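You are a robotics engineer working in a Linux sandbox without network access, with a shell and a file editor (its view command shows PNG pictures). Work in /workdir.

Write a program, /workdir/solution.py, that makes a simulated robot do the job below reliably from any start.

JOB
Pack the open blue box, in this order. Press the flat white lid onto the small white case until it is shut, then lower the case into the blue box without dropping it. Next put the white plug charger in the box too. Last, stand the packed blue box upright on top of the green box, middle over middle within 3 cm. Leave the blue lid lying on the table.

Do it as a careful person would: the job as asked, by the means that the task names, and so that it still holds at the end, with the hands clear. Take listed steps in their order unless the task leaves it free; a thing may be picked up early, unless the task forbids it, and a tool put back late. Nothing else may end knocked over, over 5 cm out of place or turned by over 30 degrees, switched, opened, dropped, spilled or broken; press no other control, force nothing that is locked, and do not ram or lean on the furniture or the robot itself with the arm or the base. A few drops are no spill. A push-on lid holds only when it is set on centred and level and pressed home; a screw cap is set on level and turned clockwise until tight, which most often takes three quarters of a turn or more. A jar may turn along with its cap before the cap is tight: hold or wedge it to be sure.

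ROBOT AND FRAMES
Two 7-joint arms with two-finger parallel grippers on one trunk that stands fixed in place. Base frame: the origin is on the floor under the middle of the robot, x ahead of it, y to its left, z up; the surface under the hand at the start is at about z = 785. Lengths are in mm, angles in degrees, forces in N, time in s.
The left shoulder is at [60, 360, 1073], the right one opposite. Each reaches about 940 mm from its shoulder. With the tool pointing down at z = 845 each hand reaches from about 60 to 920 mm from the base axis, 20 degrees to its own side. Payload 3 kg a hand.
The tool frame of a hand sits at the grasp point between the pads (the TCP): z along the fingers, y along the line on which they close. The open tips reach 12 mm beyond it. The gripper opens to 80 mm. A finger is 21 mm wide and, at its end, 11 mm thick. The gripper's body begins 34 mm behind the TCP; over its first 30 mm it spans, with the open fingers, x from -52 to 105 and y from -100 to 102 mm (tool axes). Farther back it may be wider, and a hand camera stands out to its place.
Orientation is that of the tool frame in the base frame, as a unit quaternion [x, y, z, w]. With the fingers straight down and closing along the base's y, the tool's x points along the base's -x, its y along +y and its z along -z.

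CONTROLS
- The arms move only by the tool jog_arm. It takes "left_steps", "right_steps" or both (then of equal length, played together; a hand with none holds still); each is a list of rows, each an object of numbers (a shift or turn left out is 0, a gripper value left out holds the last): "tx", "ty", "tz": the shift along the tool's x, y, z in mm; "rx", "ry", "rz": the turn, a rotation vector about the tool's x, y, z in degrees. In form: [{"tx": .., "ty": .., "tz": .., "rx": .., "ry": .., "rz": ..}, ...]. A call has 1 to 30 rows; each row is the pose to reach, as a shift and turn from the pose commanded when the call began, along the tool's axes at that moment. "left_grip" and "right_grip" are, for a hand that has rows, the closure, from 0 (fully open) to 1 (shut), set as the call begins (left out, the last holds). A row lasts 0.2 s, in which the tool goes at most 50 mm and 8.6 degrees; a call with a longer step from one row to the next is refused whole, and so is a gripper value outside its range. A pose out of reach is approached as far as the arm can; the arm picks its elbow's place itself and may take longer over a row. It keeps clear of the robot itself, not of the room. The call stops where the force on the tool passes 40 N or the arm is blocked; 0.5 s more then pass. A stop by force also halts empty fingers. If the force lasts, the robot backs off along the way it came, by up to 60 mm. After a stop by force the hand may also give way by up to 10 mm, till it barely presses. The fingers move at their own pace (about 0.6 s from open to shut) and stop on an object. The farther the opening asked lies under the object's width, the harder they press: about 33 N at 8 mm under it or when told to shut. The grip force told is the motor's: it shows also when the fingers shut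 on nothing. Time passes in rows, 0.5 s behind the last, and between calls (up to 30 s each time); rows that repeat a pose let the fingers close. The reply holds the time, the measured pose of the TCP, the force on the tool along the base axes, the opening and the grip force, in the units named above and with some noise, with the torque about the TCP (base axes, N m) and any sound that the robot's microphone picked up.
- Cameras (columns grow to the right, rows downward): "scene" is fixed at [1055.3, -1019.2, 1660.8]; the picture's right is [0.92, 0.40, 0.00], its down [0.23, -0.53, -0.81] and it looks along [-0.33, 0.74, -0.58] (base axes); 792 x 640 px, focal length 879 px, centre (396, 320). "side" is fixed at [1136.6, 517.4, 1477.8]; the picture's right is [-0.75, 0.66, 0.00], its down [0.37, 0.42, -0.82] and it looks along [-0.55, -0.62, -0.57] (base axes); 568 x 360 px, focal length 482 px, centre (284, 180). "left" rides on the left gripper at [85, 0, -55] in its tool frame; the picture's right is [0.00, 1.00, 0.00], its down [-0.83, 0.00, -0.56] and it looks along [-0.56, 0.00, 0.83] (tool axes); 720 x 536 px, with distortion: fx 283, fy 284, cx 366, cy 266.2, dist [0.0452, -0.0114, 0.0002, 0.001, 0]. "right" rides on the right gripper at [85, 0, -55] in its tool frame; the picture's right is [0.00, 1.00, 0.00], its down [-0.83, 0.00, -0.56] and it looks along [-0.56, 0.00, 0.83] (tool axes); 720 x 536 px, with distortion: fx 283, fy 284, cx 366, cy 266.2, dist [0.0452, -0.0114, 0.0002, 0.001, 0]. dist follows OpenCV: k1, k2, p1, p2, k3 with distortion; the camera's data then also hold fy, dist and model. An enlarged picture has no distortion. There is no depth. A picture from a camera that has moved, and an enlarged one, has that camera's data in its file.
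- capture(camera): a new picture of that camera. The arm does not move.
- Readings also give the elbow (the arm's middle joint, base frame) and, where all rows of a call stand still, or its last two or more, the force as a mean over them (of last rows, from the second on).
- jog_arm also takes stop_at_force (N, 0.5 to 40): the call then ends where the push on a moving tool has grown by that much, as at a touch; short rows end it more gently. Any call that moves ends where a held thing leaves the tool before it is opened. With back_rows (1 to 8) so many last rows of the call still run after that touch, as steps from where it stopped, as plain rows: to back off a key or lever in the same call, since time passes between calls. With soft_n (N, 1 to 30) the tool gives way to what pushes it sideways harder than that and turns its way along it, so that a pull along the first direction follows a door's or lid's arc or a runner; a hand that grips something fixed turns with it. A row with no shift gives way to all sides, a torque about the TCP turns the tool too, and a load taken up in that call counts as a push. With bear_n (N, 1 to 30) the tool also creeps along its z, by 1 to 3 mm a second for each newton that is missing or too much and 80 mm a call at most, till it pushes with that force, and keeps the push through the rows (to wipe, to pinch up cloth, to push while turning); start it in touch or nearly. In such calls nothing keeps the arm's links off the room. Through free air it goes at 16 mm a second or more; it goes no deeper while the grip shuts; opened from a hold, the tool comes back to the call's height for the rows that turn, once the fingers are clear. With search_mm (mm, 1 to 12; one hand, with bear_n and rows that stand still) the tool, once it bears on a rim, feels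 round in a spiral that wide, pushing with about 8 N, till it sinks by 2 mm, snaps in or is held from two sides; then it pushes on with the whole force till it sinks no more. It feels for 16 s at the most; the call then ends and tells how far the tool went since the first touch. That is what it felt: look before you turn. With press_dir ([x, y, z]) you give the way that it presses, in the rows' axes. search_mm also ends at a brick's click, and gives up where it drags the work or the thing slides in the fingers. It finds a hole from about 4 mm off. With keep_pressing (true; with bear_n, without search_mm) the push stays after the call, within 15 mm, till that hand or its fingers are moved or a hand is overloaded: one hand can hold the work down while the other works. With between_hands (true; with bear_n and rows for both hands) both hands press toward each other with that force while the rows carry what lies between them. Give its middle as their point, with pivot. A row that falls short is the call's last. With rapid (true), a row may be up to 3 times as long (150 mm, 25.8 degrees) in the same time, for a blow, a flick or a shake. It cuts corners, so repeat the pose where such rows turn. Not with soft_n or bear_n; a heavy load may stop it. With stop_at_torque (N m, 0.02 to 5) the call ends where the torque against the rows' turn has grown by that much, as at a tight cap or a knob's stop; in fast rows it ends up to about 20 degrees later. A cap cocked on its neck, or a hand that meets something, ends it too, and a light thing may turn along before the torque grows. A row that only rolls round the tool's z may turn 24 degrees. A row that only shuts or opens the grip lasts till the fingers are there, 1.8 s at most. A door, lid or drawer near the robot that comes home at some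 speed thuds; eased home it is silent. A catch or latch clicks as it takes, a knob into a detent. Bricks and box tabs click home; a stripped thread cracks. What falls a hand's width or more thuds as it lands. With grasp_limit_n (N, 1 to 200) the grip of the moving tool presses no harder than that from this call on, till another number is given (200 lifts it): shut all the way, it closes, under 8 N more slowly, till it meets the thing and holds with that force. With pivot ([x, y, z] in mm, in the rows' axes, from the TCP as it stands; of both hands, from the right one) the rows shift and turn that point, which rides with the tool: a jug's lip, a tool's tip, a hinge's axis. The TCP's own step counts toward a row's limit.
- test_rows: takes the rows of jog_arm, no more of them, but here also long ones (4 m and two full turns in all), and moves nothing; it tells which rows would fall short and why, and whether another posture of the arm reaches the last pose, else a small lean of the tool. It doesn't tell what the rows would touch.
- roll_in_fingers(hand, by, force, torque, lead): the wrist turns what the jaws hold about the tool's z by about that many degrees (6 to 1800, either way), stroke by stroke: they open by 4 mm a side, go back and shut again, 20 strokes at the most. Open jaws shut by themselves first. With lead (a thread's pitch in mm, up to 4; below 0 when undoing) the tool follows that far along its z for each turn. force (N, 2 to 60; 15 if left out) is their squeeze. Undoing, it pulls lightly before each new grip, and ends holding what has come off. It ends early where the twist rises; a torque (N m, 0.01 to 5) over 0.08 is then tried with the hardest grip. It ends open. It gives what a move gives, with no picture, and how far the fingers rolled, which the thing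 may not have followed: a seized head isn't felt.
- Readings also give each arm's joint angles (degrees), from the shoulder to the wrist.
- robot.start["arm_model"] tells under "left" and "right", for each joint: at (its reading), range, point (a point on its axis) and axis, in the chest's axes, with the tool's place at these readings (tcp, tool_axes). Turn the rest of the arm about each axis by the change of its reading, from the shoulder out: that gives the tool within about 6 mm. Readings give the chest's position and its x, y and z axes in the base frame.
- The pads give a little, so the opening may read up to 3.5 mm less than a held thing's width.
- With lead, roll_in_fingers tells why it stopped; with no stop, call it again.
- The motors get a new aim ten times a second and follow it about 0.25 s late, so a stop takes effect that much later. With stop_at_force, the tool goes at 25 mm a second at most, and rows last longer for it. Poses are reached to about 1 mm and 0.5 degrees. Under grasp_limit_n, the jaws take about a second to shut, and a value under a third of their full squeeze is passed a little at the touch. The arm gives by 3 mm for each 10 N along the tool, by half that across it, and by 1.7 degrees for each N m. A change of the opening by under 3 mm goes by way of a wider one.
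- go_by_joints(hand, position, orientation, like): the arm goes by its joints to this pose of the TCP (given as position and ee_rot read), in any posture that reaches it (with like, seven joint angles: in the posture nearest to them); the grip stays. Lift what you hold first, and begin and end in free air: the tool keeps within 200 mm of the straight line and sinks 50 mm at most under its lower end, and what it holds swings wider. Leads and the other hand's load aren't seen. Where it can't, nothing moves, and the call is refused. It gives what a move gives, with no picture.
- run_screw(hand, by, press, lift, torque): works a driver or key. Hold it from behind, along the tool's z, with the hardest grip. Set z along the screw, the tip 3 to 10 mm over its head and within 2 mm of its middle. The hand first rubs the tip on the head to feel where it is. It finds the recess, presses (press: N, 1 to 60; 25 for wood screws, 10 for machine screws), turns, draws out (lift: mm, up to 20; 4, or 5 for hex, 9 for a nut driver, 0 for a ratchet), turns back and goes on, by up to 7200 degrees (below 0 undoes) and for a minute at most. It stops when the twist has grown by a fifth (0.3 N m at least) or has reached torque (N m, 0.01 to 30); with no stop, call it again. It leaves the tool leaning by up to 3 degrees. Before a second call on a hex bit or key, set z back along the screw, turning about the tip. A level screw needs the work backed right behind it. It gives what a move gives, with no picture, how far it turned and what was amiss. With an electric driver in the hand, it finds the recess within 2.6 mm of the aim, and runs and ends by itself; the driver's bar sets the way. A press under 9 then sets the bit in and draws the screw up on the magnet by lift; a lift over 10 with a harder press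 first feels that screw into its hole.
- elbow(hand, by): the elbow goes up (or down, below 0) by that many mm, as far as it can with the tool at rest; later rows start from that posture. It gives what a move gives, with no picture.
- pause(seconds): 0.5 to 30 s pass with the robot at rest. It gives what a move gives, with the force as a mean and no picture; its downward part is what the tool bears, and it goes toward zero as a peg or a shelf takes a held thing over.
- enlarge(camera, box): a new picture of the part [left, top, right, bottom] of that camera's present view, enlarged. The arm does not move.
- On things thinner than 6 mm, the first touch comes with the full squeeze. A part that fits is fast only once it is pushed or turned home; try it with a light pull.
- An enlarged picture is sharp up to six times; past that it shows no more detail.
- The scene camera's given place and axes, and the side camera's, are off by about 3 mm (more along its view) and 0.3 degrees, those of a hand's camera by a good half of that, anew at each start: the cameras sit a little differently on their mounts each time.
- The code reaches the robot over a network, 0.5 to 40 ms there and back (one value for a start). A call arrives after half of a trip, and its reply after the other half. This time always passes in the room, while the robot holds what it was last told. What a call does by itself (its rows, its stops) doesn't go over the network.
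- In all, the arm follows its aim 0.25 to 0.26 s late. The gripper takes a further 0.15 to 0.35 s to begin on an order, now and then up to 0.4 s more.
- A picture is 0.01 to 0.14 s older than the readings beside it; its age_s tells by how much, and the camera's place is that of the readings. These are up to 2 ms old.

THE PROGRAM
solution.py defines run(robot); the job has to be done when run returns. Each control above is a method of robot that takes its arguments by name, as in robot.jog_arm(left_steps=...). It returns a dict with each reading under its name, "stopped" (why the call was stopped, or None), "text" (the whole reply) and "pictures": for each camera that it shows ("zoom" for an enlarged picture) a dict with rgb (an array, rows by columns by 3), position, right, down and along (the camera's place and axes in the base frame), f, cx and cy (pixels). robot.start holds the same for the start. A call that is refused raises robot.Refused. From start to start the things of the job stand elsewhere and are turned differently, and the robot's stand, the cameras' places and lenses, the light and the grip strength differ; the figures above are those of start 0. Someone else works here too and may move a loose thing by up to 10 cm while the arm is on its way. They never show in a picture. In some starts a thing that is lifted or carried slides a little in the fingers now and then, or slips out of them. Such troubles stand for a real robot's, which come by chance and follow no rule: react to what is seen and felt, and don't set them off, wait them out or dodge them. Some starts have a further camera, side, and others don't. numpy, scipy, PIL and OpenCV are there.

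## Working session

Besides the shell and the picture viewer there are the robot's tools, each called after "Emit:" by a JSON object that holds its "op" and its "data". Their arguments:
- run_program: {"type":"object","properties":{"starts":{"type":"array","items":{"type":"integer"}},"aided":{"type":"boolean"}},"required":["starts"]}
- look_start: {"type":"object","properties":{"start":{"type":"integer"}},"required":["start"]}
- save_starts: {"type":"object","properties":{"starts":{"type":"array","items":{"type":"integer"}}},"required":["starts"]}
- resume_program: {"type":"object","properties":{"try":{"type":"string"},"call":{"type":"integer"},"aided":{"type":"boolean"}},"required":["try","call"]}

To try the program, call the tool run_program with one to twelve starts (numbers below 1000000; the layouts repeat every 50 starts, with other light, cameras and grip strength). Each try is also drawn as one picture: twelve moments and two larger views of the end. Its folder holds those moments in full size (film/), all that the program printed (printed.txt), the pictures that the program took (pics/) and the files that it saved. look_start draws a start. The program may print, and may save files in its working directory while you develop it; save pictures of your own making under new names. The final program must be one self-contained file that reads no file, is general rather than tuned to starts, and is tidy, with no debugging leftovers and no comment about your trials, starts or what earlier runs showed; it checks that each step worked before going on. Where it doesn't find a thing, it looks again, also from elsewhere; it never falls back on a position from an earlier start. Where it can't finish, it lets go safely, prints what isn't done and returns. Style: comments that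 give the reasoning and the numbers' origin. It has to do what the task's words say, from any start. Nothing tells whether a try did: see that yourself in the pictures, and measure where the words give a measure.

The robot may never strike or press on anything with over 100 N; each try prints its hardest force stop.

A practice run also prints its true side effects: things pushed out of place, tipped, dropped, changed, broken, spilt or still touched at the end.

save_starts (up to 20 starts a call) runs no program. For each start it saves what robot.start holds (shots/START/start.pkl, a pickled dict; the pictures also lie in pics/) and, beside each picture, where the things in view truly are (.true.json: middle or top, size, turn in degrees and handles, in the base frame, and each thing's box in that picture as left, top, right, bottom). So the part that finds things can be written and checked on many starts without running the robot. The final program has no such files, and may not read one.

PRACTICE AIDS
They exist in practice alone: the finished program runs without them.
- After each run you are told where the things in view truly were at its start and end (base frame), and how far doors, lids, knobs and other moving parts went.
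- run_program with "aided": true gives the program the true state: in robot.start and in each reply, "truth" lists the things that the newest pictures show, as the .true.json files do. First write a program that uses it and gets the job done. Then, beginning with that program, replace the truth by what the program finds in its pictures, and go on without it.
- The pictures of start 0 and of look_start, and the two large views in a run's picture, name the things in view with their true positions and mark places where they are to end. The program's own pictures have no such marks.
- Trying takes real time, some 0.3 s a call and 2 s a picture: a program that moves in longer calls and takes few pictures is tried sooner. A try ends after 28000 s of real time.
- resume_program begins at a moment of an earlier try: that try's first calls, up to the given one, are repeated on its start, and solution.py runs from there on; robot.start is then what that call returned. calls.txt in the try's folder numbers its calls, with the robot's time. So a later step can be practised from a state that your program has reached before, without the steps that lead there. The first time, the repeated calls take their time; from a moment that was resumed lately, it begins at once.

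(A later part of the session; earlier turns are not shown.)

```bash
cd /workdir; cat src/c_view.py src/d_find.py
```

```text
# ---------------------------------------------------------------------------- pictures

def ramp(value, low, high):
    return np.clip((value - low) / (high - low), 0, 1)


def hull(points):
    return points[cv2.convexHull(points.astype(np.float32), returnPoints=False)[:, 0]]


def area(corners):
    return cv2.contourArea(np.float32(corners))


class Camera:
    """Where a picture was taken from, as a pinhole."""

    def __init__(self, picture):
        self.eye = np.asarray(picture["position"], float)
        self.axes = np.array([picture["right"], picture["down"], picture["along"]], float)
        self.f, self.centre = picture["f"], np.array([picture["cx"], picture["cy"]], float)
        self.size = np.array(picture["rgb"].shape[1::-1])

    def carried(self, motion):
        new = copy.copy(self)
        new.eye, new.axes = apply(motion, self.eye), self.axes @ motion[:3, :3].T
        return new

    def depth(self, points):
        return (np.asarray(points, float) - self.eye) @ self.axes[2]

    def project(self, points):
        local = (np.asarray(points, float) - self.eye) @ self.axes.T
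        return self.centre + self.f * local[..., :2] / np.maximum(local[..., 2:], 1.0)

    def on_level(self, pixel, z):
        """Where the ray through a pixel meets the level z; None if it points upward."""
        ray = np.append((np.asarray(pixel) - self.centre) / self.f, 1) @ self.axes
        return self.eye + ray * (z - self.eye[2]) / ray[2] if ray[2] < -0.05 else None

    def box_round(self, points):
        """The part of the picture to enlarge so that these points show, if they are in it."""
        pixels = np.clip(self.project(points), 0, self.size)
        low, high = pixels.min(axis=0), pixels.max(axis=0)
        half = np.clip((high - low) / 2, self.size / 12, self.size // 2)    # sharp up to six times
        middle = np.clip((low + high) / 2, half, self.size - half)
        return [int(v) for v in (*(middle - half), *(middle + half))]


class View(Camera):
    """A picture without distortion, with each pixel's colour told against the table's wood.

    Light and colour cast multiply all colours alike, so they drop out of the ratios to the wood.
    """

    def __init__(self, picture, wood=None, hiders=()):
        super().__init__(picture)
        rgb = np.ascontiguousarray(picture["rgb"])
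        self.open = np.ones(rgb.shape[:2], np.uint8)      # 0 where the robot is in the way
        if picture.get("dist") is not None:
            ideal = np.array([[self.f, 0, self.centre[0]], [0, self.f, self.centre[1]], [0, 0, 1]])
            lens = ideal.copy()
            lens[1, 1] = picture.get("fy", self.f)
            rgb, self.open = (cv2.undistort(a, lens, np.asarray(picture["dist"], float), None, ideal)
                              for a in (rgb, self.open))
        for points in hiders:
            self.fill(self.open, points, 0)
        red, green, blue = cv2.split(np.log(cv2.GaussianBlur(np.float32(rgb), (0, 0), 0.7) + 6))
        tones = np.dstack([red - green, blue - (red + green) / 2, green])
        self.wood = self.wood_tone(tones[::3, ::3], wood)
        self.redder, self.bluer, self.lighter = cv2.split(np.float32(tones - self.wood))
        self.maps, self.sums = {}, {}

    def wood_tone(self, tones, known):
        """The wood's colour: most of the work area, or what is close to the known wood."""
        if known is None:
            area = np.zeros_like(self.open)
            self.fill(area, grid(range(320, 901, 20), range(-400, 401, 20), [TABLE]), 1)
            return np.median(tones[(area & self.open)[::3, ::3] > 0], axis=0)
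        like = (np.abs(tones - known) < (0.06, 0.09, 0.7)).all(axis=2) & (self.open[::3, ::3] > 0)
        return np.median(tones[like], axis=0) if like.mean() > 0.1 else known

    def fill(self, image, points, value):
        """Paints the convex hull of those points that lie in front of the camera."""
        points = np.asarray(points, float)
        points = points[self.depth(points) > 8]
        if len(points) > 2:
            corners = np.clip(hull(self.project(points)), -8000, 8000)
            cv2.fillConvexPoly(image, np.int32(np.round(corners * 8)), value, shift=3)

    def share(self, colour):
        """How surely (0 to 1) each pixel has this colour.

        Against the wood, in logarithms of the ratios: white is 0.15 to 0.4 bluer and blue
        0.8 to 1; green is 0.6 less red, the card inside the box 0.13 redder, the button 1.3.
        The wood's own grain stays within 0.07.  The grey floor has the hue of white, but is
        0.9 darker than the wood, and white in shadow only 0.5.  Each ramp lies about halfway.
        """
        if colour not in self.maps:
            a, b, light = self.redder, self.bluer, self.lighter
            self.maps[colour] = self.open * {
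                "white": lambda: (ramp(b, 0.06, 0.18) * ramp(b, 0.62, 0.5) * ramp(abs(a), 0.3, 0.2)
                                  * ramp(light, -0.8, -0.55)),
                "blue": lambda: ramp(b, 0.5, 0.7) * ramp(abs(a), 0.45, 0.3),
                "green": lambda: ramp(a, -0.2, -0.4) * ramp(b, 0.45, 0.3),
                "brown": lambda: (ramp(a - 0.05 * light, 0.07, 0.13) * ramp(a, 0.45, 0.3)
                                  * ramp(b, 0.1, 0.02)),
                "red": lambda: ramp(a, 0.5, 0.8),
                "wood": lambda: ramp(b, 0.18, 0.06) * ramp(abs(a), 0.2, 0.12) * (1 - self.share("brown")),
                "any": lambda: np.ones_like(a),
            }[colour]().astype(np.float32)
        return self.maps[colour]

    def count(self, corners, **weights):
        """The weighted count of pixels of some colours in a convex polygon, by sums along rows."""
        key = tuple(weights.items())
        if key not in self.sums:
            image = sum(weight * self.share(colour) for colour, weight in key)
            self.sums[key] = np.pad(np.cumsum(image, axis=1), ((0, 0), (1, 0)))
        top, bottom = max(corners[:, 1].min(), 0), min(corners[:, 1].max(), self.size[1] - 1)
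        if bottom <= top:
            return 0.0
        rows = top + np.arange(0.5, 30) * (bottom - top) / 30
        side = corners[np.arange(len(corners)) - 1] - corners
        part = (rows[:, None] - corners[:, 1]) / (side[:, 1] + 1e-9)
        columns, cut = corners[:, 0] + 0.5 + part * side[:, 0], (part >= 0) & (part <= 1)
        ends = [np.where(cut, columns, 1e6).min(axis=1), np.where(cut, columns, -1e6).max(axis=1)]
        left, right = map_coordinates(self.sums[key], [[rows, rows], ends], order=1, mode="nearest")
        return float((right - left).sum()) * (bottom - top) / 30

    def blobs(self, colour):
        """The middle (pixel) and the pixel count of each patch of a colour."""
        _, _, stats, middles = cv2.connectedComponentsWithStats(np.uint8(self.share(colour) > 0.5))
        return list(zip(middles[1:], stats[1:, cv2.CC_STAT_AREA]))


# ---------------------------------------------------------------------------- fitting shapes

def patches(kind, pose, view):
    """What the camera should see of a thing: (colour, convex polygon in the picture, weight)."""
    if view.depth(pose[:3, 3]) < 20:
        return []
    if kind != "box":
        found = [(KINDS[kind].colour, apply(pose, KINDS[kind].outline), 1.0)]
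    else:
        foot, shoulder = apply(pose, BOX_FOOT), apply(pose, BOX_SHOULDER)
        found = [("brown", apply(pose, BOX_RIM), 0.5)]        # less sure: it is close to the wood
        for i in range(4):
            middle = (foot[i] + foot[i - 1]) / 2
            if (view.eye - middle) @ (middle - pose[:3, 3]) > 0:      # this wall faces the camera
                found.append(("blue", [foot[i], foot[i - 1], shoulder[i - 1], shoulder[i]], 1.0))
    return [(colour, hull(view.project(points)), weight) for colour, points, weight in found]


def evidence(kind, pose, views):
    """Pixels of the thing's colours that this pose covers, less those that speak against it.

    Bare wood speaks fully against it, another colour only a little: that may stand in front.
    """
    return sum(weight * view.count(corners, **{colour: 1.3}, wood=-0.7, any=-0.3)
               for view in views for colour, corners, weight in patches(kind, pose, view))


def climb(score, start, steps, halvings):
    """Pattern search for the greatest score."""
    best, steps = np.array(start, float), np.array(steps, float)
    top = score(best)
    for _ in range(halvings + 1):
        for _ in range(8):
            before = top
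            for step in np.diag(steps):
                for sign in (1, -1):
                    value = score(best + sign * step)
                    if value > top:
                        top, best = value, best + sign * step
                        break
            if top == before:
                break
        steps /= 2
    return best, top


def fit(kind, guess, views, any_yaw=False):
    """Slides and turns a thing on its support till it covers its colours best."""
    def score(v):
        return evidence(kind, moved(guess, v[0], v[1], 0, v[2]), views)

    steps = np.array([0.1 * KINDS[kind].size[0]] * 2 + [12.0])
    rough = max((climb(score, (0, 0, yaw), steps, 1) for yaw in range(0, 180 if any_yaw else 1, 45)),
                key=lambda result: result[1])[0]
    (x, y, yaw), _ = climb(score, rough, steps / 4, 2)
    return moved(guess, x, y, 0, yaw)


def match(kind, pose, view):
    """How well (0 to 1) a thing agrees with a picture, and how much of it (0 to 1) is in view.

    Wood inside its outline disagrees, and so does its colour in a band just outside.
    """
    parts = patches(kind, pose, view)
    if not parts:
        return 0.0, 0.0
    hit = sum(weight * view.count(corners, **{colour: 1}) for colour, corners, weight in parts)
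    miss = sum(weight * view.count(corners, wood=1) for _, corners, weight in parts)
    whole = sum(weight * area(corners) for _, corners, weight in parts)
    outline, own = hull(np.vstack([corners for _, corners, _ in parts])), {KINDS[kind].colour: 1}
    middle = (outline.min(axis=0) + outline.max(axis=0)) / 2
    spill = view.count(middle + 1.3 * (outline - middle), **own) - view.count(outline, **own)
    return hit / (hit + miss + spill + 1), min((hit + miss) / (whole + 1), 1.0)


def along_outline(points, pose, view, count=120):
    """Points spread along a thing's outline in the picture (thing's frame), with their normals."""
    pixels = view.project(apply(pose, points))
    order = cv2.convexHull(np.float32(pixels), returnPoints=False)[:, 0]
    order = np.append(order, order[0])
    sides = np.diff(pixels[order], axis=0)
    lengths = np.linalg.norm(sides, axis=1)
    at = np.interp(np.arange(0.5, count) / count * lengths.sum(), np.append(0, lengths.cumsum()),
                   np.arange(len(order)))
    i, part = at.astype(int), (at % 1)[:, None]
    return (points[order[i]] * (1 - part) + points[order[i + 1]] * part,
            sides[i, ::-1] * (1, -1) / lengths[i, None])


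def edge_offsets(view, pixels, normals, reach):
    """How far (pixels) outward along each normal white ends; NaN where no such edge shows."""
    steps = np.arange(-reach, reach + 0.1, 0.5)
    lines = (pixels[:, None] + steps[:, None] * normals[:, None]).transpose(2, 0, 1)[::-1]
    fall = -gaussian_filter1d(map_coordinates(view.share("white"), lines, order=1), 3, order=1,
                              mode="nearest")
    best = (fall * (1 - 0.5 * (steps / reach) ** 2)).argmax(axis=1)
    good = (fall.max(axis=1) > 0.04) & map_coordinates(view.open, lines, order=0).all(axis=1)
    return np.where(good, steps[best], np.nan)


def refine(kind, guess, view, play):
    """Fits the outline of a white thing to its edges in a close picture.

    Each row of play is a shift and turn by which the guess may well be off.  Returns the pose,
    and the share of the outline in view that then lies within 0.7 mm of an edge.
    """
    scale, change = view.f / view.depth(guess[:3, 3]), np.zeros(len(play))        # pixels to the mm
    for reach in (8, 8, 6, 4, 3, 2, 1.5, 1.5):
        pose = nudged(guess, change @ play)
        points, normals = along_outline(KINDS[kind].outline, pose, view)
        pixels = view.project(apply(pose, points))
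        gaps = edge_offsets(view, pixels, normals, max(reach * scale, 4)) / scale
        slopes = np.array([((view.project(apply(nudged(pose, way / 100), points)) - pixels)
                            * normals).sum(axis=1) for way in play]).T * 100 / scale
        slopes, found, step = slopes[np.isfinite(gaps)], gaps[np.isfinite(gaps)], 0 * change
        for _ in range(5):                    # least squares that care little for stray edges
            weighted = slopes.T / (1 + ((found - slopes @ step) / (0.2 * reach)) ** 2)
            step = np.linalg.solve(weighted @ slopes + np.eye(len(play)), weighted @ found - change)
        change += step
    in_view = map_coordinates(view.open, pixels.T[::-1], order=0).sum()
    return nudged(guess, change @ play), np.sum(np.abs(found) < 0.7) / max(in_view, len(gaps) / 2)


# ---------------------------------------------------------------------------- finding things

def on_the_table(point):
    return point is not None and 200 < point[0] < 1000 and abs(point[1]) < 700


def agreement(kind, pose, views):
    """Above 0 where the pictures speak for a thing at this pose; about 0.5 for each clear view."""
    return sum((good - 0.4) * shown for good, shown in (match(kind, pose, view) for view in views))


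def candidates(kind, views):
    """Poses on the table at which this kind of thing may stand, the likeliest first."""
    outline, found = KINDS[kind].outline, []
    for view in views:
        for pixel, pixels in view.blobs(KINDS[kind].colour):
            point = view.on_level(pixel, TABLE + outline[:, 2].mean())
            if pixels < 40 or not on_the_table(point):
                continue
            pose = frame((point[0], point[1], TABLE))
            # A patch may be half hidden, or run into a neighbour's.
            if (0.2 < pixels / area(hull(view.project(apply(pose, outline)))) < 4
                    and all(apart(pose, other) > 12 for other in found)):
                pose = fit(kind, pose, [view], any_yaw=True)
                if match(kind, pose, view)[0] > 0.55 and all(apart(pose, other) > 12 for other in found):
                    seeing = [v for v in views if match(kind, pose, v)[0] > 0.35]
                    found.append(fit(kind, pose, seeing, any_yaw=len(seeing) > 1))
    scores = [agreement(kind, pose, views) for pose in found]
    return [found[i] for i in np.argsort(scores)[::-1] if scores[i] > 0.1]


def pins_forward(pose, view):
    """Turns the charger's pose so that x points to the end where the pins cover the wood."""
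    def covered(end):
        corners = hull(view.project(apply(end, PINS)))
        return view.count(corners, any=1, wood=-1) / (view.count(corners, any=1) + 1)

    return max(pose, moved(pose, yaw=180), key=covered)
```

```bash
cd /workdir; cat src/e_plan.py
```

```text
# ---------------------------------------------------------------------------- choosing moves

Grasp = namedtuple("Grasp", "cost tool width")            # tool: its pose in the thing's frame
Move = namedtuple("Move", "cost name arm grasp place")    # place: the tool's pose at the release
SPARE = 22.0                                   # the fingers come down this much wider than a thing
RELEASE = 10.0                                 # and let go by opening this much
LEANS = (0, 10, -10, 20, -20, 30, -30, 40, -40)           # of the hand, about the line of closing
BASES = {"lid": "case", "shut case": "box", "charger": "box", "box": "green box"}     # what goes where
WRIST = ring(140, 140, 70, -58)                # its underside, which comes low when the hand leans
IMPOSSIBLE = 500.0                             # above the cost of any move


@functools.cache
def thing_points(name):
    """Points on the foot of the room that a thing takes, close enough to meet the box's wall."""
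    length, width, _ = KINDS[name].size
    return grid(np.linspace(-length / 2, length / 2, int(length / 7) + 2) + KINDS[name].ahead,
                np.linspace(-width / 2, width / 2, int(width / 7) + 2), [0])


def distances(points, name, pose):
    """About how far each point is from a thing; the box counts as four thin walls.

    All things stand on something, so what is clear here is clear all the way up.
    """
    kind, local = KINDS[name], (points - pose[:3, 3]) @ pose[:3, :3]
    level = np.maximum(np.abs(local[:, 0] - kind.ahead) - kind.size[0] / 2,
                       np.abs(local[:, 1]) - kind.size[1] / 2)
    if name == "box":
        level = np.abs(level + BOX_WALL / 2) - BOX_WALL / 2
    return np.maximum(level, local[:, 2] - kind.size[2])


def clearance(points, things):
    return min((distances(points, *thing).min() for thing in things.items()), default=np.inf)


def without(things, *names):
    return {name: pose for name, pose in things.items() if name not in names}


def tightness(room):
    """A cost for little room.  Close looks are good to 2 mm, so 3 mm is the least allowed."""
    return 2 * max(0, 12 - room) if room >= 3 else np.inf


def burden(arm, tool, opening, things):
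    """The cost of coming down to a pose: it grows as reach and room get tight."""
    slack = arm.slack(tool)
    if slack >= 0:                             # the way there leads over the tallest things
        slack = min(slack, arm.slack(moved(tool, z=max(TABLE + 160 - tool[2, 3], 50))))
    if slack < 0:
        return np.inf
    points = np.vstack([apply(tool, hand_points(opening)), arm.wrist(tool)[0] + WRIST])
    if points[:, 2].min() < TABLE + 1:
        return np.inf
    near = {name: pose for name, pose in things.items() if apart(pose, tool) < 380}
    crossing = max(0, -arm.side * tool[1, 3] - 100)           # into the other arm's half
    return max(0, 20 - slack) + tightness(clearance(points, near)) + crossing / 10


@functools.cache
def grasps(name):
    """The ways to take a thing, in its own frame.  A leaning hand reaches further, but costs more."""
    length, width, height = KINDS[name].size
    found = []
    for yaw, lean in itertools.product(range(0, 360, 180 if name == "charger" else 90), LEANS):
        cos, sin = np.cos(np.radians(lean)), abs(np.sin(np.radians(lean)))
        across = length if yaw % 180 else width
        if name == "box":                      # over a wall, the hand's belly 4 mm above the rim
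            wall, depth = (across - BOX_WALL) / 2, 23.3 * cos - 31 * sin - 4
            found += [Grasp(2 * abs(lean) + abs(along) + (wall - 58) / 2, frame(yaw=yaw)
                            @ frame((along, side * wall, height - depth), pitch=lean) @ DOWN, BOX_WALL)
                      for side in (1, -1) for along in (0, -25, 25) if depth > 3]
        else:       # the lid with the tips just off the table; the shut case as deep as the box allows
            z = {"lid": 12 * cos + 10.5 * sin + 1.6, "shut case": height - 2}.get(name, height - 6 + 7 * sin)
            found.append(Grasp(abs(lean), frame((0, 0, z), yaw, lean) @ DOWN, across))
    return found


def places(name, things, grasp):
    """Where the job wants a thing: each as a cost and the tool's pose for this grasp."""
    base = things[BASES[name]]
    if name == "lid":
        return [(0, base @ frame((0, 0, LID_SEAT), yaw) @ grasp.tool) for yaw in (0, 180)]
    if name == "shut case":                    # lengthwise in one half of the box
        return [(0, base @ frame((x, 0, BOX_FLOOR), yaw) @ grasp.tool) for x in (35, -35) for yaw in (0, 180)]
    if name == "charger":                      # the hand upright, as deep as its belly allows
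        return [(0, base @ frame((x, 0, KINDS["box"].size[2] - 19), yaw) @ DOWN)
                for x in (-42, -32, -22, 22, 32, 42) for yaw in (0, 180)]
    return [(25 if yaw % 90 else 0, base @ frame((0, 0, KINDS["green box"].size[2]), yaw) @ grasp.tool)
            for yaw in range(0, 360, 30)]      # squared with the green box if the wrist allows


def best_place(name, arm, grasp, start, options, things):
    """The cheapest of the options for a thing that comes from the tool pose start: (cost, pose)."""
    best = (np.inf, None)
    for cost, tool in options:
        cost += abs(arm.wrist(tool)[1] - arm.wrist(start)[1]) / 15
        if cost < best[0]:
            cost += burden(arm, tool, grasp.width + RELEASE, things)
        if cost < best[0]:
            goal = tool @ inv(grasp.tool)
            carriers = [BASES[name]] if name in ("lid", "box") and goal[2, 3] > TABLE + 30 else []
            cost += tightness(clearance(apply(goal, thing_points(name)), without(things, *carriers)))
        if cost < best[0]:
            best = (cost, tool)
    return best


def picks(name, things, arms):
    """The grasps that an arm can take where the thing is now, cheapest first: (cost, arm, grasp)."""
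    found = []
    for arm, grasp in itertools.product(arms, grasps(name)):
        tool = things[name] @ grasp.tool
        cost = grasp.cost + burden(arm, tool, min(grasp.width + SPARE, 80), things)
        if cost < np.inf:
            found.append((cost + abs(arm.wrist(tool)[1] - arm.wrist(arm.pose)[1]) / 30, arm, grasp))
    return sorted(found, key=lambda pick: pick[0])


def best_move(name, things, ways, options):
    """The cheapest pair of one of the ways to pick a thing up and one of its options(grasp)."""
    best, others = None, without(things, name, *(("shut case", "charger") if name == "box" else ()))
    for cost, arm, grasp in ways:
        if best and cost >= best.cost:
            break
        more, place = best_place(name, arm, grasp, things[name] @ grasp.tool, options(grasp), others)
        if place is not None and (not best or cost + more < best.cost):
            best = Move(cost + more, name, arm, grasp, place)
    return best


def job_move(name, things, arms):
    """The best move that takes a thing where the job wants it, if any, and how hard that is.

    A move may fail for want of a grasp, of a way to put the thing down, or only of a pair of
    the two that fit together; each want counts, so that half a remedy shows as a gain.
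    """
    options, ways = functools.partial(places, name, things), picks(name, things, arms)
    move = best_move(name, things, ways, options)
    if move:
        return move, move.cost
    upright = [(0, arm, grasp) for arm in arms for grasp in grasps(name) if grasp.cost < 5]
    return None, IMPOSSIBLE * (1 + (not ways) + (not best_move(name, things, upright, options)))


def shifted(things, name, pose):
    """The things after one has gone to a new pose; what is in the box goes along with it."""
    motion = pose @ inv(things[name])
    riders = [name] + (contents(things) if name == "box" else [])
    return {other: motion @ old if other in riders else old for other, old in things.items()}


def contents(things):
    return [name for name, pose in without(things, "box").items()
            if (np.abs(apply(inv(things["box"]), pose[:3, 3])[:2]) < BOX_RIM[0, :2]).all()]


def free_spots(name, things, arms, views):
    """Places on bare table for a thing, as (cost, x, y): near, roomy and in reach of both arms."""
    others = without(things, name, *(contents(things) if name == "box" else ()))
    radius, found = np.hypot(*KINDS[name].size[:2]) / 2, []
    for x, y in grid(range(340, 821, 40), range(-360, 361, 40)):
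        disc = np.vstack([ring(2 * r, 2 * r, r, TABLE) for r in (radius / 3, radius)]) + (x, y, 0)
        room = clearance(disc, others)
        wood = np.max([map_coordinates(view.share("wood"), view.project(disc).T[::-1], order=0)
                       for view in views], axis=0) > 0.5
        own = np.linalg.norm(disc[:, :2] - things[name][:2, 3], axis=1) < radius + 15
        if room > 10 and (wood | own).mean() > 0.9:
            # An upright hand reaches 800 mm from its shoulder.
            beyond = sum(max(0, np.hypot(*(arm.shoulder[:2] - (x, y))) - 740) for arm in arms)
            found.append((apart(frame((x, y, 0)), things[name]) / 8 + max(0, 110 - room) / 2
                          + beyond / (8 if name == "box" else 2), x, y))
    return sorted(found)


def moves_aside(name, things, ways, spots):
    """Yields moves that set a thing down at the free spots, turned each way."""
    for (cost, x, y), yaw in itertools.product(spots, range(0, 180, 30)):
        move = best_move(name, things, ways, lambda grasp: [
            (cost, frame((x, y, TABLE), yaw + half) @ grasp.tool) for half in (0, 180)])
        if move:
            yield move


def helping_move(name, things, arms, views):
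    """A move of one of the job's own things after which this one can go to its place, or None."""
    best, least = None, job_move(name, things, arms)[1]
    packed = contents(things)
    for helper in ("case", "shut case", "box", "charger", "lid"):
        if helper not in things or helper in packed or least < IMPOSSIBLE:
            continue
        ways, spots = picks(helper, things, arms)[:8], free_spots(helper, things, arms, views)[:25]
        # Try first whether it would help at all to have this thing out of the way.
        if helper not in (name, BASES[name]) and job_move(name, without(things, helper), arms)[1] >= least:
            continue
        good = 0
        for move in itertools.islice(moves_aside(helper, things, ways, spots), 60):
            cost = job_move(name, shifted(things, helper, move.place @ inv(move.grasp.tool)), arms)[1]
            if move.cost + cost < least:
                best, least = move, move.cost + cost
            good += cost < IMPOSSIBLE
            if good == 10:
                break
    return best
```

```bash
cd /workdir; cat src/f_job.py src/z_dev.py; cat t_plan.py
```

```text
# ---------------------------------------------------------------------------- looking

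ON_TABLE = np.diag([20, 20, 2, 0, 0, 20.0])[[0, 1, 2, 5]]     # 2 mm in height: the camera's mount
IN_HAND = np.diag([8, 2, 8, 1, 15, 1.0])       # tool axes: it can slide and turn between the pads


class Eyes:
    """The cameras, and what they have shown of the things on the table."""

    def __init__(self, robot, arms):
        self.robot, self.arms = robot, {arm.hand: arm for arm in arms}
        self.things = {}                       # name: pose
        self.views = {}                        # the newest whole picture of each camera
        self.mounts = {}                       # a hand's camera in its tool frame
        for camera, picture in robot.start["pictures"].items():
            self.views[camera] = View(picture, None, self.hiders(camera))
            if camera in self.arms:
                self.mounts[camera] = Camera(picture).carried(inv(self.arms[camera].pose))

    def hiders(self, camera):
        return [part for hand, arm in self.arms.items() for part in arm.hiders(hand == camera)]

    def camera(self, camera):
        if camera in self.arms:
            return self.mounts[camera].carried(self.arms[camera].pose)
        return self.views[camera]

    def capture(self, camera, covered=()):
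        picture = self.robot.capture(camera=camera)["pictures"][camera]
        self.views[camera] = View(picture, self.views[camera].wood, self.hiders(camera) + list(covered))
        return self.views[camera]

    def zoom(self, camera, name, pose, covered=(), own=False):
        """An enlarged picture of a thing and the 25 mm round it."""
        points = apply(pose, KINDS[name].outline)
        points = np.vstack([points + 25 * way for way in np.vstack([np.eye(3), -np.eye(3)])])
        picture = self.robot.enlarge(camera=camera, box=self.camera(camera).box_round(points))
        return View(picture["pictures"]["zoom"], self.views[camera].wood,
                    ([] if own else self.hiders(camera)) + list(covered))

    def measure(self, name, guess, camera, covered=()):
        """The pose of a thing that stands near a guess, from one close picture; None if it is not there."""
        view = self.zoom(camera, name, guess, covered)
        if KINDS[name].colour != "white":
            pose = fit(name, guess, [view])
            good, shown = match(name, pose, view)
            log("measure", name, camera, pose, good, shown)
            return pose if good > 0.75 and shown > 0.3 else None
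        for any_yaw in (False, True):
            pose, edges = refine(name, fit(name, guess, [view], any_yaw), view, ON_TABLE)
            log("measure", name, camera, pose, edges, *match(name, pose, view))
            if edges > 0.65 and match(name, pose, view)[1] > 0.5:     # the wrong thing gets 0.55 at most
                return pins_forward(pose, view) if name == "charger" else pose
        return None

    def update(self, name, camera, covered=()):
        """Measures a known thing anew.  Its height stays: that is known better than it is seen."""
        pose = self.measure(name, self.things[name], camera, covered)
        if pose is not None:
            self.put(name, moved(pose, z=self.things[name][2, 3] - pose[2, 3]))
        return pose

    def put(self, name, pose):
        self.things = shifted(self.things, name, pose) if name in self.things else {**self.things, name: pose}

    def in_hand(self, arm, name, grasp):
        """The grasp as it is now, for a white thing that may have slid; None if it does not show."""
        guess = arm.pose @ inv(grasp.tool)
        view = self.zoom(arm.hand, name, guess, own=True)
        pose, edges = refine(name, guess, view, IN_HAND @ np.kron(np.eye(2), arm.pose[:3, :3].T))
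        log("in hand", name, arm.hand, pose, edges, (inv(guess) @ pose)[:3, 3], angle(guess, pose))
        return grasp._replace(tool=inv(pose) @ arm.pose) if edges > 0.6 else None

    def search(self, name, covered=()):
        """Finds a thing anywhere in the newest pictures; tells whether it did."""
        views = list(self.views.values())
        others = without(self.things, name, *(contents(self.things) if name in self.things and name == "box" else ()))
        for pose in candidates(name, views)[:4]:
            if any(apart(pose, other) < min(KINDS[n].size[:2]) / 2 for n, other in others.items()):
                continue                       # that is another thing, known already
            if KINDS[name].colour != "white":
                self.put(name, pose)
                return True
            # The small white things look much alike from afar: enlarge the clearest views.
            for camera in sorted(self.views, key=lambda c: -np.prod(match(name, pose, self.views[c])))[:2]:
                exact = self.measure(name, pose, camera, covered)
                if exact is not None:
                    self.put(name, moved(exact, z=TABLE - exact[2, 3]))
                    return True
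        return False

    def survey(self, names, covered=(), fresh=True):
        """Looks whether the things are still where they were, seeks the others; returns those not found."""
        if fresh:
            for camera in self.views:
                self.capture(camera, covered)
        views = list(self.views.values())
        gone = [name for name in names if name not in self.things or agreement(name, self.things[name], views) < 0.3]
        log("survey", gone, [(name, round(agreement(name, self.things[name], views), 2)) for name in names if name in self.things])
        self.things = without(self.things, *(name for name in gone if name != "box"))
        return [name for name in gone if not self.search(name, covered)]

    def find_bystanders(self):
        """The things that are only to be kept clear of.  The stop button leads to its grey box."""
        self.search("box lid")
        if self.search("button"):
            self.put("button box", fit("button box", self.things["button"], list(self.views.values()), True))


# ---------------------------------------------------------------------------- the job

class Job:
    def __init__(self, robot):
        self.arms = [Arm(robot, hand) for hand in ("left", "right")]
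        self.eyes = Eyes(robot, self.arms)
        self.todo = ["lid", "shut case", "charger", "box"]     # each goes to its place, in this order
        self.load = None                       # the Move of the thing in a hand

    @property
    def things(self):
        return self.eyes.things

    def loose(self):
        """The job's things that should be standing on the table now."""
        names = ["box", "green box"] + (["case", "lid"] if "lid" in self.todo else ["shut case"]) + ["charger"]
        return [name for name in names if name in self.todo or name in ("case", "green box")]

    # ---- moving

    def travel(self, arm, tool):
        """Up, across at the least height that clears everything on the way, and down to a pose."""
        points, margin = hand_points(round(arm.opening)), 30
        things = self.things
        if self.load and self.load.arm is arm:
            points = np.vstack([points, apply(inv(self.load.grasp.tool), thing_points(self.load.name))])
            things, margin = without(things, self.load.name, *(contents(things) if self.load.name == "box" else ())), 14
        level = TABLE
        for pose in arm.path(arm.aim, tool, 25) + [arm.aim]:
            cloud = np.vstack([apply(pose, points), arm.wrist(pose)[0] + WRIST])
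            floor = np.full(len(cloud), TABLE if margin < 30 else TABLE + 80)
            for name, other in things.items():
                over = distances(cloud * (1, 1, 0), name, other) < (70 if name == "box" else 15) * 0 + 15
                floor[over] = np.maximum(floor[over], other[2, 3] + KINDS[name].size[2])
            level = max(level, pose[2, 3] + (floor - cloud[:, 2]).max() + margin)
        step = 45 if margin == 30 else 25
        if level > arm.aim[2, 3] + 1:
            arm.go(moved(arm.aim, z=level - arm.aim[2, 3]), step)
        arm.go(moved(tool, z=max(level - tool[2, 3], 0)), step)
        if level > tool[2, 3] + 1:
            arm.lower(tool)

    def rest(self, arm):
        if np.linalg.norm(arm.pose[:3, 3] - arm.rest[:3, 3]) > 20:
            self.travel(arm, arm.rest)

    def take(self, choose):
        """Picks up a thing by the move that choose() gives, asking again after each closer look."""
        for _ in range(4):
            move = choose()
            name, arm, grasp = move.name, move.arm, move.grasp
            log("move", name, arm.hand, self.things[name] @ grasp.tool, move.cost, grasp.width)
            for other in self.arms:
                if other is not arm:
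                    self.rest(other)
            before = self.things[name] @ grasp.tool
            arm.open_to(min(grasp.width + SPARE, 80))
            self.travel(arm, moved(before, z=60))
            if self.eyes.update(name, arm.hand) is None:
                raise Setback(f"the {name} is not where it was")
            tool = min((self.things[name] @ frame(yaw=yaw) @ grasp.tool for yaw in (0, 180)), key=lambda t: angle(t, before))
            if apart(tool, before) < 15 and angle(tool, before) < 15:
                break
        grasp = grasp._replace(tool=inv(self.things[name]) @ tool)
        arm.go(moved(tool, z=40))
        if arm.lower(tool):
            raise Setback(f"the fingers met something on their way to the {name}")
        grasp = grasp._replace(tool=inv(self.things[name]) @ arm.pose)
        arm.open_to(0)
        log("closed", name, arm.hand, arm.pose, arm.opening)
        if abs(arm.opening - grasp.width) > 4:
            raise Setback(f"the fingers missed the {name}")
        self.load = move._replace(grasp=grasp)

    def let_go(self):
        move, self.load = self.load, None
        arm = move.arm
        pose = arm.pose @ inv(move.grasp.tool)
        arm.open_to(move.grasp.width + RELEASE)
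        arm.go(moved(arm.aim, z=60))
        return frame(pose[:3, 3], heading(pose[:, 0]))

    def carry(self, tool):
        self.travel(self.load.arm, tool)
        if self.load.arm.opening < self.load.grasp.width / 2:
            raise Setback(f"the {self.load.name} slipped out of the fingers")

    def regrasp(self):
        move = self.load
        grasp = self.eyes.in_hand(move.arm, move.name, move.grasp)
        if grasp is None:
            raise Setback(f"the {move.name} does not show in the hand")
        self.load = move._replace(grasp=grasp)

    def covered(self):
        move = self.load
        points = apply(move.arm.pose @ inv(move.grasp.tool), KINDS[move.name].outline)
        return [points.mean(axis=0) + 1.08 * (points - points.mean(axis=0))]

    def place(self):
        move = self.load
        _, tool = best_place(move.name, move.arm, move.grasp, move.arm.pose,
                             places(move.name, self.things, move.grasp),
                             without(self.things, move.name, *(contents(self.things) if move.name == "box" else ())))
        if tool is None:
            raise Setback(f"there is no way to put the {move.name} in its place")
        return tool

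    def set_aside(self, move):
        goal = move.place @ inv(move.grasp.tool)
        self.take(lambda: move)
        arm = self.load.arm
        tool = min((goal @ frame(yaw=yaw) @ self.load.grasp.tool for yaw in (0, 180)), key=lambda t: angle(t, move.place))
        self.carry(moved(tool, z=14))
        arm.lower(tool, beyond=8)
        pose = self.let_go()
        self.eyes.put(move.name, moved(pose, z=TABLE - pose[2, 3]))
        self.eyes.update(move.name, arm.hand)

    def fetch(self, name):
        for _ in range(4):
            if job_move(name, self.things, self.arms)[0]:
                return self.take(lambda: job_move(name, self.things, self.arms)[0])
            move = helping_move(name, self.things, self.arms, list(self.eyes.views.values()))
            if move is None:
                break
            self.set_aside(move)
        raise Setback(f"no way was found to move the {name}")

    # ---- the steps

    def shut_case(self):
        self.fetch("lid")
        arm = self.load.arm
        for _ in range(4):
            tool = self.place()
            back = tool[:2, 0] / np.linalg.norm(tool[:2, 0]) * -15
            self.carry(moved(tool, *back, 32))
            self.regrasp()
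            case = self.eyes.update("case", arm.hand, self.covered())
            if case is None:
                raise Setback("the case is not where it was")
            tool = self.place()
            tool = moved(tool, z=case[2, 3] - TABLE)
            arm.go(moved(tool, z=12))
            arm.lower(tool, beyond=4, force=2)
            log("seat", "lid", arm.hand, arm.pose, (arm.pose - tool)[:3, 3], arm.heard)
            if arm.pose[2, 3] - tool[2, 3] < 2.3:
                break
        else:
            raise Setback("the lid does not go over the rim")
        for force in (15, 25):
            if "snap" not in arm.heard:
                arm.press(force)
                log("press", "lid", arm.hand, arm.pose, (arm.pose - tool)[:3, 3], arm.heard)
        snapped = "snap" in arm.heard
        self.let_go()
        self.eyes.put("shut case", self.things["case"])
        self.eyes.things = without(self.things, "lid", "case")
        if not snapped:
            log("NO SNAP")

    def pack(self, name):
        self.fetch(name)
        arm = self.load.arm
        tool = self.place()
        self.carry(moved(tool, z=115 if name == "shut case" else 70))
        self.regrasp()
        if self.eyes.update("box", arm.hand, self.covered()) is None:
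            raise Setback("the box is not where it was")
        tool = self.place()
        arm.go(moved(tool, z=arm.aim[2, 3] - tool[2, 3]))
        touched = arm.lower(tool, beyond=6 if name == "shut case" else 0)
        log("lowered", name, arm.hand, arm.pose, (arm.pose - tool)[:3, 3], touched)
        pose = self.let_go()
        self.eyes.put(name, moved(pose, z=TABLE + BOX_FLOOR - pose[2, 3]))

    def stack(self):
        self.fetch("box")
        arm = self.load.arm
        tool = self.place()
        self.carry(moved(tool, z=16))
        arm.lower(tool, beyond=8)
        log("lowered", "box", arm.hand, arm.pose, (arm.pose - tool)[:3, 3])
        self.eyes.put("box", self.let_go())

    def run(self):
        missing = self.eyes.survey(self.loose(), fresh=False)
        self.eyes.find_bystanders()
        steps = {"lid": self.shut_case, "shut case": lambda: self.pack("shut case"),
                 "charger": lambda: self.pack("charger"), "box": self.stack}
        setbacks = 0
        while self.todo and setbacks < 3:
            try:
                if missing:
                    raise Setback(f"not found: {missing}")
                steps[self.todo[0]]()
                self.todo.pop(0)
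            except Setback as trouble:
                print("SETBACK", trouble)
                setbacks += 1
                if self.load:
                    log("holding at setback", self.load.arm.opening)
                    return
                for arm in self.arms:
                    self.rest(arm)
                missing = self.eyes.survey(self.loose())
        for arm in self.arms:
            self.rest(arm)


def run(robot):
    Job(robot).run()


# ---------------------------------------------------------------------------- development harness
import time as _time
np.set_printoptions(precision=1, suppress=True, linewidth=200)
cv2.setNumThreads(1)
_TRUE, _N, _LINES, _ARMS = {}, [0, 0], [], []
_NAMES = {'lid': 'small case lid', 'case': 'small case', 'shut case': 'small case', 'charger': 'plug charger', 'box': 'blue', 'green box': 'green'}
def _note(reply):
    for t in reply.get('truth', []):
        n = t['name']
        if n == 'box': n = 'blue' if t['size'][0] < 130 else 'green'
        _TRUE[n] = t
def _fmt(a):
    if isinstance(a, np.ndarray) and a.shape == (4, 4):
        return '(%.1f %.1f %.1f y%.1f t%.0f)' % (*a[:3, 3], heading(a[:, 1]) - 90, np.degrees(np.arccos(min(1, abs(a[2, 2])))))
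    if isinstance(a, (float, np.floating)): return '%.2f' % a
    return str(a)
def _true(name):
    t = _TRUE.get(_NAMES.get(name))
    if not t: return ''
    x, y, z = t['centre']; yaw = t['yaw']
    if name == 'charger': x -= 9 * np.cos(np.radians(yaw)); y -= 9 * np.sin(np.radians(yaw))
    return 'TRUE(%.0f %.0f %.0f y%.0f t%.0f)' % (x, y, t['foot_top_z'][0], yaw + 90 * (name == 'box'), t['tilt'])
def log(*a):
    _LINES.append('%d %.0fs ' % tuple(_N) + ' '.join(map(_fmt, a)) + ' ' + (_true(a[1]) if len(a) > 1 and isinstance(a[1], str) else ''))
_print = print
def print(*a):
    log('SAY', *map(str, a)); _print(*a)
class _Spy:
    def __init__(s, robot): s.robot = robot; s.start = robot.start; s.Refused = robot.Refused; _note(robot.start)
    def __getattr__(s, k):
        def call(**kw):
            r = getattr(s.robot, k)(**kw); _N[0] += 1; _N[1] = r.get('time', _N[1]); _note(r)
            if k == 'jog_arm':
                h = 'left' if 'left_steps' in kw else 'right'
                tr = {n[-4:]: (t['centre'], t['yaw'], t['tilt']) for n, t in _TRUE.items() if n in _NAMES.values() and np.linalg.norm(np.subtract(t['centre'], r[h + '_position'])) < 110}
                _LINES.append('   .%d %s %s o%.1f F%s n%d %s %s %s' % (_N[0], h[0], np.array(r[h + '_position']), r[h + '_opening'], np.array(r[h + '_contact_force']), len(kw[h + '_steps']), r.get('heard') or '', (r['stopped'] or '')[:130], tr))
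            return r
        return call
_run = run
def run(robot):
    t = _time.process_time()
    try:
        _run(_Spy(robot))
    finally:
        log('END cpu %.0f' % (_time.process_time() - t))
        open('log.txt', 'w').write('\n'.join(_LINES) + '\n')
import sys,time,pickle,os
exec(''.join(open('src/'+f).read() for f in ('a_geom.py','b_arm.py','c_view.py','d_find.py','e_plan.py')))
from dv import start
cv2.setNumThreads(1)
np.set_printoptions(precision=0,suppress=True,linewidth=170)
def tpose(t,kind):
    x,y,_=t['centre']; yaw=t.get('yaw',0)
    if kind=='charger': x-=9*np.cos(np.radians(yaw)); y-=9*np.sin(np.radians(yaw))
    if kind in('box','box lid'): yaw+=90
    if kind=='button box': x-=14*np.cos(np.radians(yaw)); y-=14*np.sin(np.radians(yaw))
    return frame((x,y,TABLE),yaw)
NAMES={'lid':'small case lid','case':'small case','charger':'plug charger','box':'blue','green box':'green','box lid':'box lid','button':'stop button','button box':'stop button box'}
def layout(s):
    f=f'/tmp/lay{s}.pkl'
    st,th=start(s)
    if os.path.exists(f): return st,pickle.load(open(f,'rb'))
    T={k:tpose(th[n],k) for k,n in NAMES.items() if n in th}
    V=[View(p) for p in st['pictures'].values()]
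    for k in ('lid','button'):
        if k not in T: T[k]=candidates(k,V)[0]
    b=fit('button box',T['button'],V,True)
    if 'button box' in T: d=inv(T['button box'])@b; print('   button box error',d[:3,3],wrap(heading(d[:,0]),180).round(),(inv(T['button box'])@T['button'])[:3,3])
    else: T['button box']=b
    pickle.dump(T,open(f,'wb')); return st,T
class R: pass
def say(m):
    if not m: return 'NONE'
    g=m.grasp.tool; return '%s%.0f/%.0f/%.0f'%(m.arm.hand[0],m.cost,np.degrees(np.arccos(-g[2,2])),m.grasp.width)
if __name__=='__main__':
  seed=int(sys.argv[3]) if len(sys.argv)>3 else 0
  for s in range(int(sys.argv[1]),int(sys.argv[2])):
    st,T=layout(s); r=R(); r.start=st; arms=[Arm(r,h) for h in('left','right')]; t0=time.time(); line=''
    V=[View(p) for p in st['pictures'].values()]
    if seed:
        rng=np.random.default_rng(seed*100+s)
        for k in rng.choice(['lid','case','charger','box'],2,replace=False):
            for _ in range(50):
                a=rng.uniform(0,6.3); d=rng.uniform(40,100); p=moved(T[k],d*np.cos(a),d*np.sin(a),0,rng.uniform(-25,25))
                if p[0,3]<890 and clearance(apply(p,thing_points(k)),without(T,k))>25 and min(np.hypot(*(a.shoulder[:2]-p[:2,3])) for a in arms)<880: T[k]=p; break
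    for v in V:   # offline: the places that things have left count as bare
        w=v.share('wood')
        for k,p in layout(s)[1].items():
            if k in('lid','case','charger','box'): v.fill(w,apply(p,KINDS[k].outline*1.1),1)
    for name in ('lid','shut case','charger','box'):
        line+=' | '
        for i in range(4):
            m,c=job_move(name,T,arms)
            if m: break
            h=helping_move(name,T,arms,V)
            if not h: break
            g=h.place@inv(h.grasp.tool); line+='[%s %s d%.0f] '%(h.name.upper(),say(h),apart(g,T[h.name])); T=shifted(T,h.name,g)
        line+=say(m)+('' if m else ' !!!%d'%c)
        if name=='lid': T.pop('lid'); T['shut case']=T.pop('case')
        elif name=='shut case': T[name]=m.place@inv(m.grasp.tool) if m else T['box']@frame((35,0,4))
        elif name=='charger': T.pop(name)
    print(s,'%.0fs'%(time.time()-t0),line,flush=True)
```

```bash
cd /workdir; export OMP_NUM_THREADS=1; (python3 t_plan.py 0 20 > /tmp/p1.txt 2>&1 &); python3 t_plan.py 20 40 > /tmp/p2.txt 2>&1; sleep 20; cat /tmp/p1.txt /tmp/p2.txt; cat t_map.py dv.py; cat xlib.py | head -60
```

```text
0 3s  | [CASE r81/40/34 d180] l42/30/58 | r33/0/41 | NONE !!!1000 | r19/0/6
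1 3s  | [CASE r81/20/34 d284] r33/20/58 | r32/0/41 | NONE !!!1000 | r17/0/6
2 0s  | l39/20/58 | r32/0/41 | r37/0/36 | r17/0/6
3 9s  | [CASE l59/0/48 d359] l43/30/58 | [BOX r64/0/6 d70] r33/0/41 | NONE !!!1000 | r22/0/6
4 3s  | l19/10/58 | [SHUT CASE l46/0/58 d158] l34/0/41 | [BOX r37/0/6 d118] r32/0/36 | r21/0/6
5 0s  | l28/20/58 | l39/0/41 | r46/10/36 | r20/0/6
6 1s  | [CASE r41/0/48 d155] l17/10/58 | r36/0/41 | r68/20/36 | r19/0/6
7 0s  | l23/0/58 | l46/0/41 | r35/0/36 | l25/0/6
8 1s  | [CASE l70/20/34 d322] l30/0/41 | r36/0/41 | l41/0/36 | l26/0/6
9 2s  | l39/20/58 | r37/0/41 | NONE !!!1000 | r17/0/6
10 1s  | l13/0/58 | [SHUT CASE l23/0/58 d140] r40/0/41 | r52/10/36 | r18/0/6
11 3s  | NONE !!!1000 | l51/0/41 | l41/0/36 | r20/0/6
12 1s  | l14/0/58 | r34/0/41 | [BOX r57/0/6 d105] r32/0/36 | r19/0/6
13 1s  | l20/10/58 | [SHUT CASE r43/0/58 d311] r32/0/41 | r31/0/36 | l24/0/6
14 3s  | NONE !!!1500 | NONE !!!1000 | r34/0/36 | r20/0/6
15 1s  | [CASE r34/10/34 d161] l30/20/58 | r35/0/41 | r32/0/36 | r19/0/6
16 1s  | [CASE r22/0/34 d124] l32/0/41 | r32/0/41 | r79/20/36 | r18/0/6
17 0s  | l28/20/58 | r36/0/41 | r79/20/36 | r20/0/6
18 1s  | [CASE l34/0/34 d200] l17/10/58 | r35/0/41 | r47/10/36 | l20/0/6
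19 0s  | l17/0/41 | l47/0/41 | l38/0/36 | r28/0/6
20 1s  | [CASE r63/10/34 d279] l28/20/58 | r33/0/41 | r48/20/36 | r18/0/6
21 0s  | l26/0/58 | r32/0/41 | r52/20/36 | r18/0/6
22 1s  | [CASE l24/0/48 d166] l26/20/58 | r35/0/41 | r34/0/36 | r19/0/6
23 0s  | l23/0/41 | l32/0/41 | l45/0/36 | l22/0/6
24 0s  | l28/10/58 | r50/0/41 | r39/0/36 | r22/0/6
25 1s  | r14/0/41 | r40/0/41 | l45/0/36 | r24/0/6
26 0s  | l18/10/58 | l46/0/41 | r41/0/36 | r18/0/6
27 0s  | l40/20/58 | r34/0/41 | r35/0/36 | r22/0/6
28 0s  | l77/40/58 | r38/0/41 | r35/0/36 | r19/0/6
29 3s  | NONE !!!1000 | [SHUT CASE r73/0/58 d319] r34/0/41 | r33/0/36 | r22/0/6
30 0s  | r44/30/58 | r36/0/41 | r33/0/36 | r20/0/6
31 1s  | [CASE r59/20/48 d262] l16/10/58 | r35/0/41 | r39/0/36 | r19/0/6
32 0s  | l39/20/58 | r39/0/41 | r45/0/36 | r18/0/6
33 0s  | l39/0/41 | l63/0/41 | r36/0/36 | l32/0/6
34 1s  | [CASE l76/20/34 d217] l28/20/58 | r36/0/41 | r51/20/36 | l28/0/6
35 2s  | l21/10/58 | r32/0/41 | [BOX r48/0/6 d191] l87/20/36 | r19/0/6
36 1s  | [CASE r64/20/48 d301] l19/10/58 | r37/0/41 | r62/20/36 | r17/0/6
37 1s  | l60/20/41 | [SHUT CASE l79/20/41 d235] r33/0/41 | r34/0/36 | r19/0/6
38 2s  | l32/10/58 | r34/0/41 | [BOX r51/0/6 d235] r31/0/36 | r18/0/6
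39 1s  | [CASE l61/10/34 d169] l18/10/58 | r37/0/41 | r50/20/36 | r22/0/6
from t_plan import *
ims=[]
for s in map(int,sys.argv[1:]):
    st,T=layout(s); im=np.full((640,640,3),255,np.uint8)
    P=lambda p: np.int32(np.c_[320-np.atleast_2d(p)[:,1]*.55,600-np.atleast_2d(p)[:,0]*.6*.9166])
    for y in(360,-360):
        for r in (800,900): cv2.circle(im,tuple(P([60,y])[0]),int(r*.55),(200,200,200),1)
    for k,p in T.items():
        K=KINDS[k]; cv2.polylines(im,[P(apply(p,ring(K.size[0],K.size[1],0,0)+(K.ahead,0,0)))],True,(0,0,200),1); cv2.putText(im,k[:5],tuple(P(p[:3,3])[0]),0,.4,(0,0,0))
    cv2.putText(im,str(s),(10,30),0,1,(0,0,0),2); ims.append(im[:480])
    print(s,{k:(int(p[0,3]),int(p[1,3]),int(heading(p[:,0])),int(min(np.hypot(p[0,3]-60,abs(p[1,3])-360),999))) for k,p in T.items() if k in('lid','case','charger')})
cv2.imwrite('/tmp/a.png',np.vstack([np.hstack(ims[i:i+3]) for i in range(0,len(ims),3)]))
import json,cv2,numpy as np,sys
def load(f):
    c=json.load(open(f+'.json')); c={k:(np.array(v) if isinstance(v,list) else v) for k,v in c.items()}; c['rgb']=cv2.imread(f+'.png')[...,::-1].copy(); return c
def proj(c,P):
    d=np.asarray(P,float)-c['position']; z=d@c['along']; x=d@c['right']/z; y=d@c['down']/z
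    if 'dist' in c:
        k1,k2,p1,p2,k3=c['dist']; r=x*x+y*y; g=1+r*(k1+r*(k2+r*k3)); x,y=x*g+2*p1*x*y+p2*(r+2*x*x),y*g+p1*(r+2*y*y)+2*p2*x*y
    return np.stack([c['cx']+c['f']*x,c['cy']+c.get('fy',c['f'])*y],-1)
def rect(x,y,z,a,b,yaw):
    t=np.radians(yaw); u=np.array([np.cos(t),np.sin(t),0]); v=np.array([-u[1],u[0],0])
    return np.array([[x,y,z]+i*a/2*u+j*b/2*v for i,j in((1,1),(1,-1),(-1,-1),(-1,1))])
import pickle,glob
def start(s):
    st=pickle.load(open(f'/workdir/shots/{s}/start.pkl','rb')); th={}
    for f in glob.glob(f'/workdir/shots/{s}/pics/*.true.json'):
        for t in json.load(open(f))['things']:
            n=t['name']
            if n=='box': n='blue' if t['size'][0]<130 else 'green'
            th[n]=t
    return st,th
import numpy as np, cv2, time
from scipy.spatial.transform import Rotation as Rot
np.set_printoptions(precision=2,suppress=True,linewidth=160)
def pose(r,h): return np.array(r[h+'_position']), Rot.from_quat(r[h+'_ee_rot']).as_matrix()
def down(yaw,pitch=0,roll=0): return Rot.from_euler('z',yaw,degrees=True).as_matrix()@np.diag([-1.,1,-1])@Rot.from_euler('YX',[pitch,roll],degrees=True).as_matrix()
def proj(c,p):
    d=np.array(p)-c['position']; z=d@c['along']; return c['cx']+c['f']*(d@c['right'])/z, c['cy']+c['f']*(d@c['down'])/z
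class X:
    def __init__(s,robot): s.robot=robot; s.watch=(); s.r=robot.start
    def show(s,h,tag=''):
        r=s.r; p,R=pose(r,h)
        extra=[l[:200] for l in r["text"].split("\n") if not l.startswith(("left_","right_","chest","time","left joints","right joints"))]
        print(tag,'t',r['time'],h,p,'yaw %.1f'%np.degrees(np.arctan2(-R[0,1],R[1,1])),'z',R[:,2].round(3),'F',r[h+'_contact_force'],'T',r[h+'_torque'],'open',r[h+'_opening'],r[h+'_gripper_force'],'q',r[h+'_joint angles'],extra, [(t["name"][-5:],t["centre"],t["yaw"],t["tilt"],t["foot_top_z"]) for t in r.get("truth",[]) if t["name"] in s.watch])
    def rows(s,h,p,R,v=40,w_=8,hold=0):
        p0,R0=pose(s.r,h); d=R0.T@(np.array(p)-p0); w=Rot.from_matrix(R0.T@R).as_rotvec(degrees=True)
        n=min(30-hold,int(max(np.linalg.norm(d)/v,np.linalg.norm(w)/w_))+1)
        rows=[dict(zip('tx ty tz rx ry rz'.split(),map(float,np.r_[d,w]*(i+1)/n))) for i in range(n)]
        return rows+rows[-1:]*hold
    def go(s,h,p,R,v=40,hold=0,**k):
        s.r=s.robot.jog_arm(**{h+'_steps':s.rows(h,p,R,v,hold=hold)},**k); s.show(h,'go '+str(np.array(p))); return s.r
    def grip(s,h,g,n=5,**k):
        s.r=s.robot.jog_arm(**{h+'_steps':[{}]*n,h+'_grip':g},**k); s.show(h,'grip'); return s.r
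    def zoom(s,cam,p,w):
        c=s.robot.capture(camera=cam)['pictures'][cam]; H,W=c['rgb'].shape[:2]
        u,v=proj(c,p); u=np.clip(u,w,W-w); v=np.clip(v,w,H-w)
        return s.robot.enlarge(camera=cam,box=[int(u-w),int(v-w),int(u+w),int(v+w)])['pictures']['zoom']
    def fine(s,h,p,R,tol=0.35):
        for i in range(5):
            s.r=s.robot.jog_arm(**{h+'_steps':s.rows(h,p,R,hold=1)})
            q,Q=pose(s.r,h); e=np.linalg.norm(q-p); print('   fine',q-p)
            if e<tol: break
    def truth(s,n):
        return [t for t in s.r['truth'] if t['name']==n][0]
```

```bash
cd /workdir; export OMP_NUM_THREADS=1; python3 t_map.py 0 1 9 3 11 14 29 35 37
```

```text
0 {'case': (873, -48, -126, 870), 'charger': (886, -303, 103, 827), 'lid': (869, 77, 91, 857)}
1 {'case': (901, -190, -3, 858), 'charger': (884, -443, 77, 829), 'lid': (824, -17, 90, 837)}
9 {'lid': (878, 150, 90, 844), 'case': (636, -41, -54, 658), 'charger': (860, -150, -64, 826)}
3 {'case': (824, 215, -16, 777), 'charger': (764, 81, -82, 757), 'lid': (869, 107, 90, 848)}
11 {'case': (726, 344, 65, 666), 'charger': (748, 39, -111, 759), 'lid': (864, 237, -91, 813)}
14 {'case': (900, -8, 98, 910), 'charger': (780, -336, -83, 721), 'lid': (868, 81, 91, 855)}
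29 {'case': (844, -256, -110, 790), 'charger': (734, -57, 168, 739), 'lid': (872, 32, 90, 875)}
35 {'lid': (820, 148, 90, 789), 'case': (686, 32, -172, 706), 'charger': (840, 53, -158, 838)}
37 {'lid': (820, 239, 90, 769), 'case': (879, 152, 3, 845), 'charger': (803, -130, -39, 777)}
```

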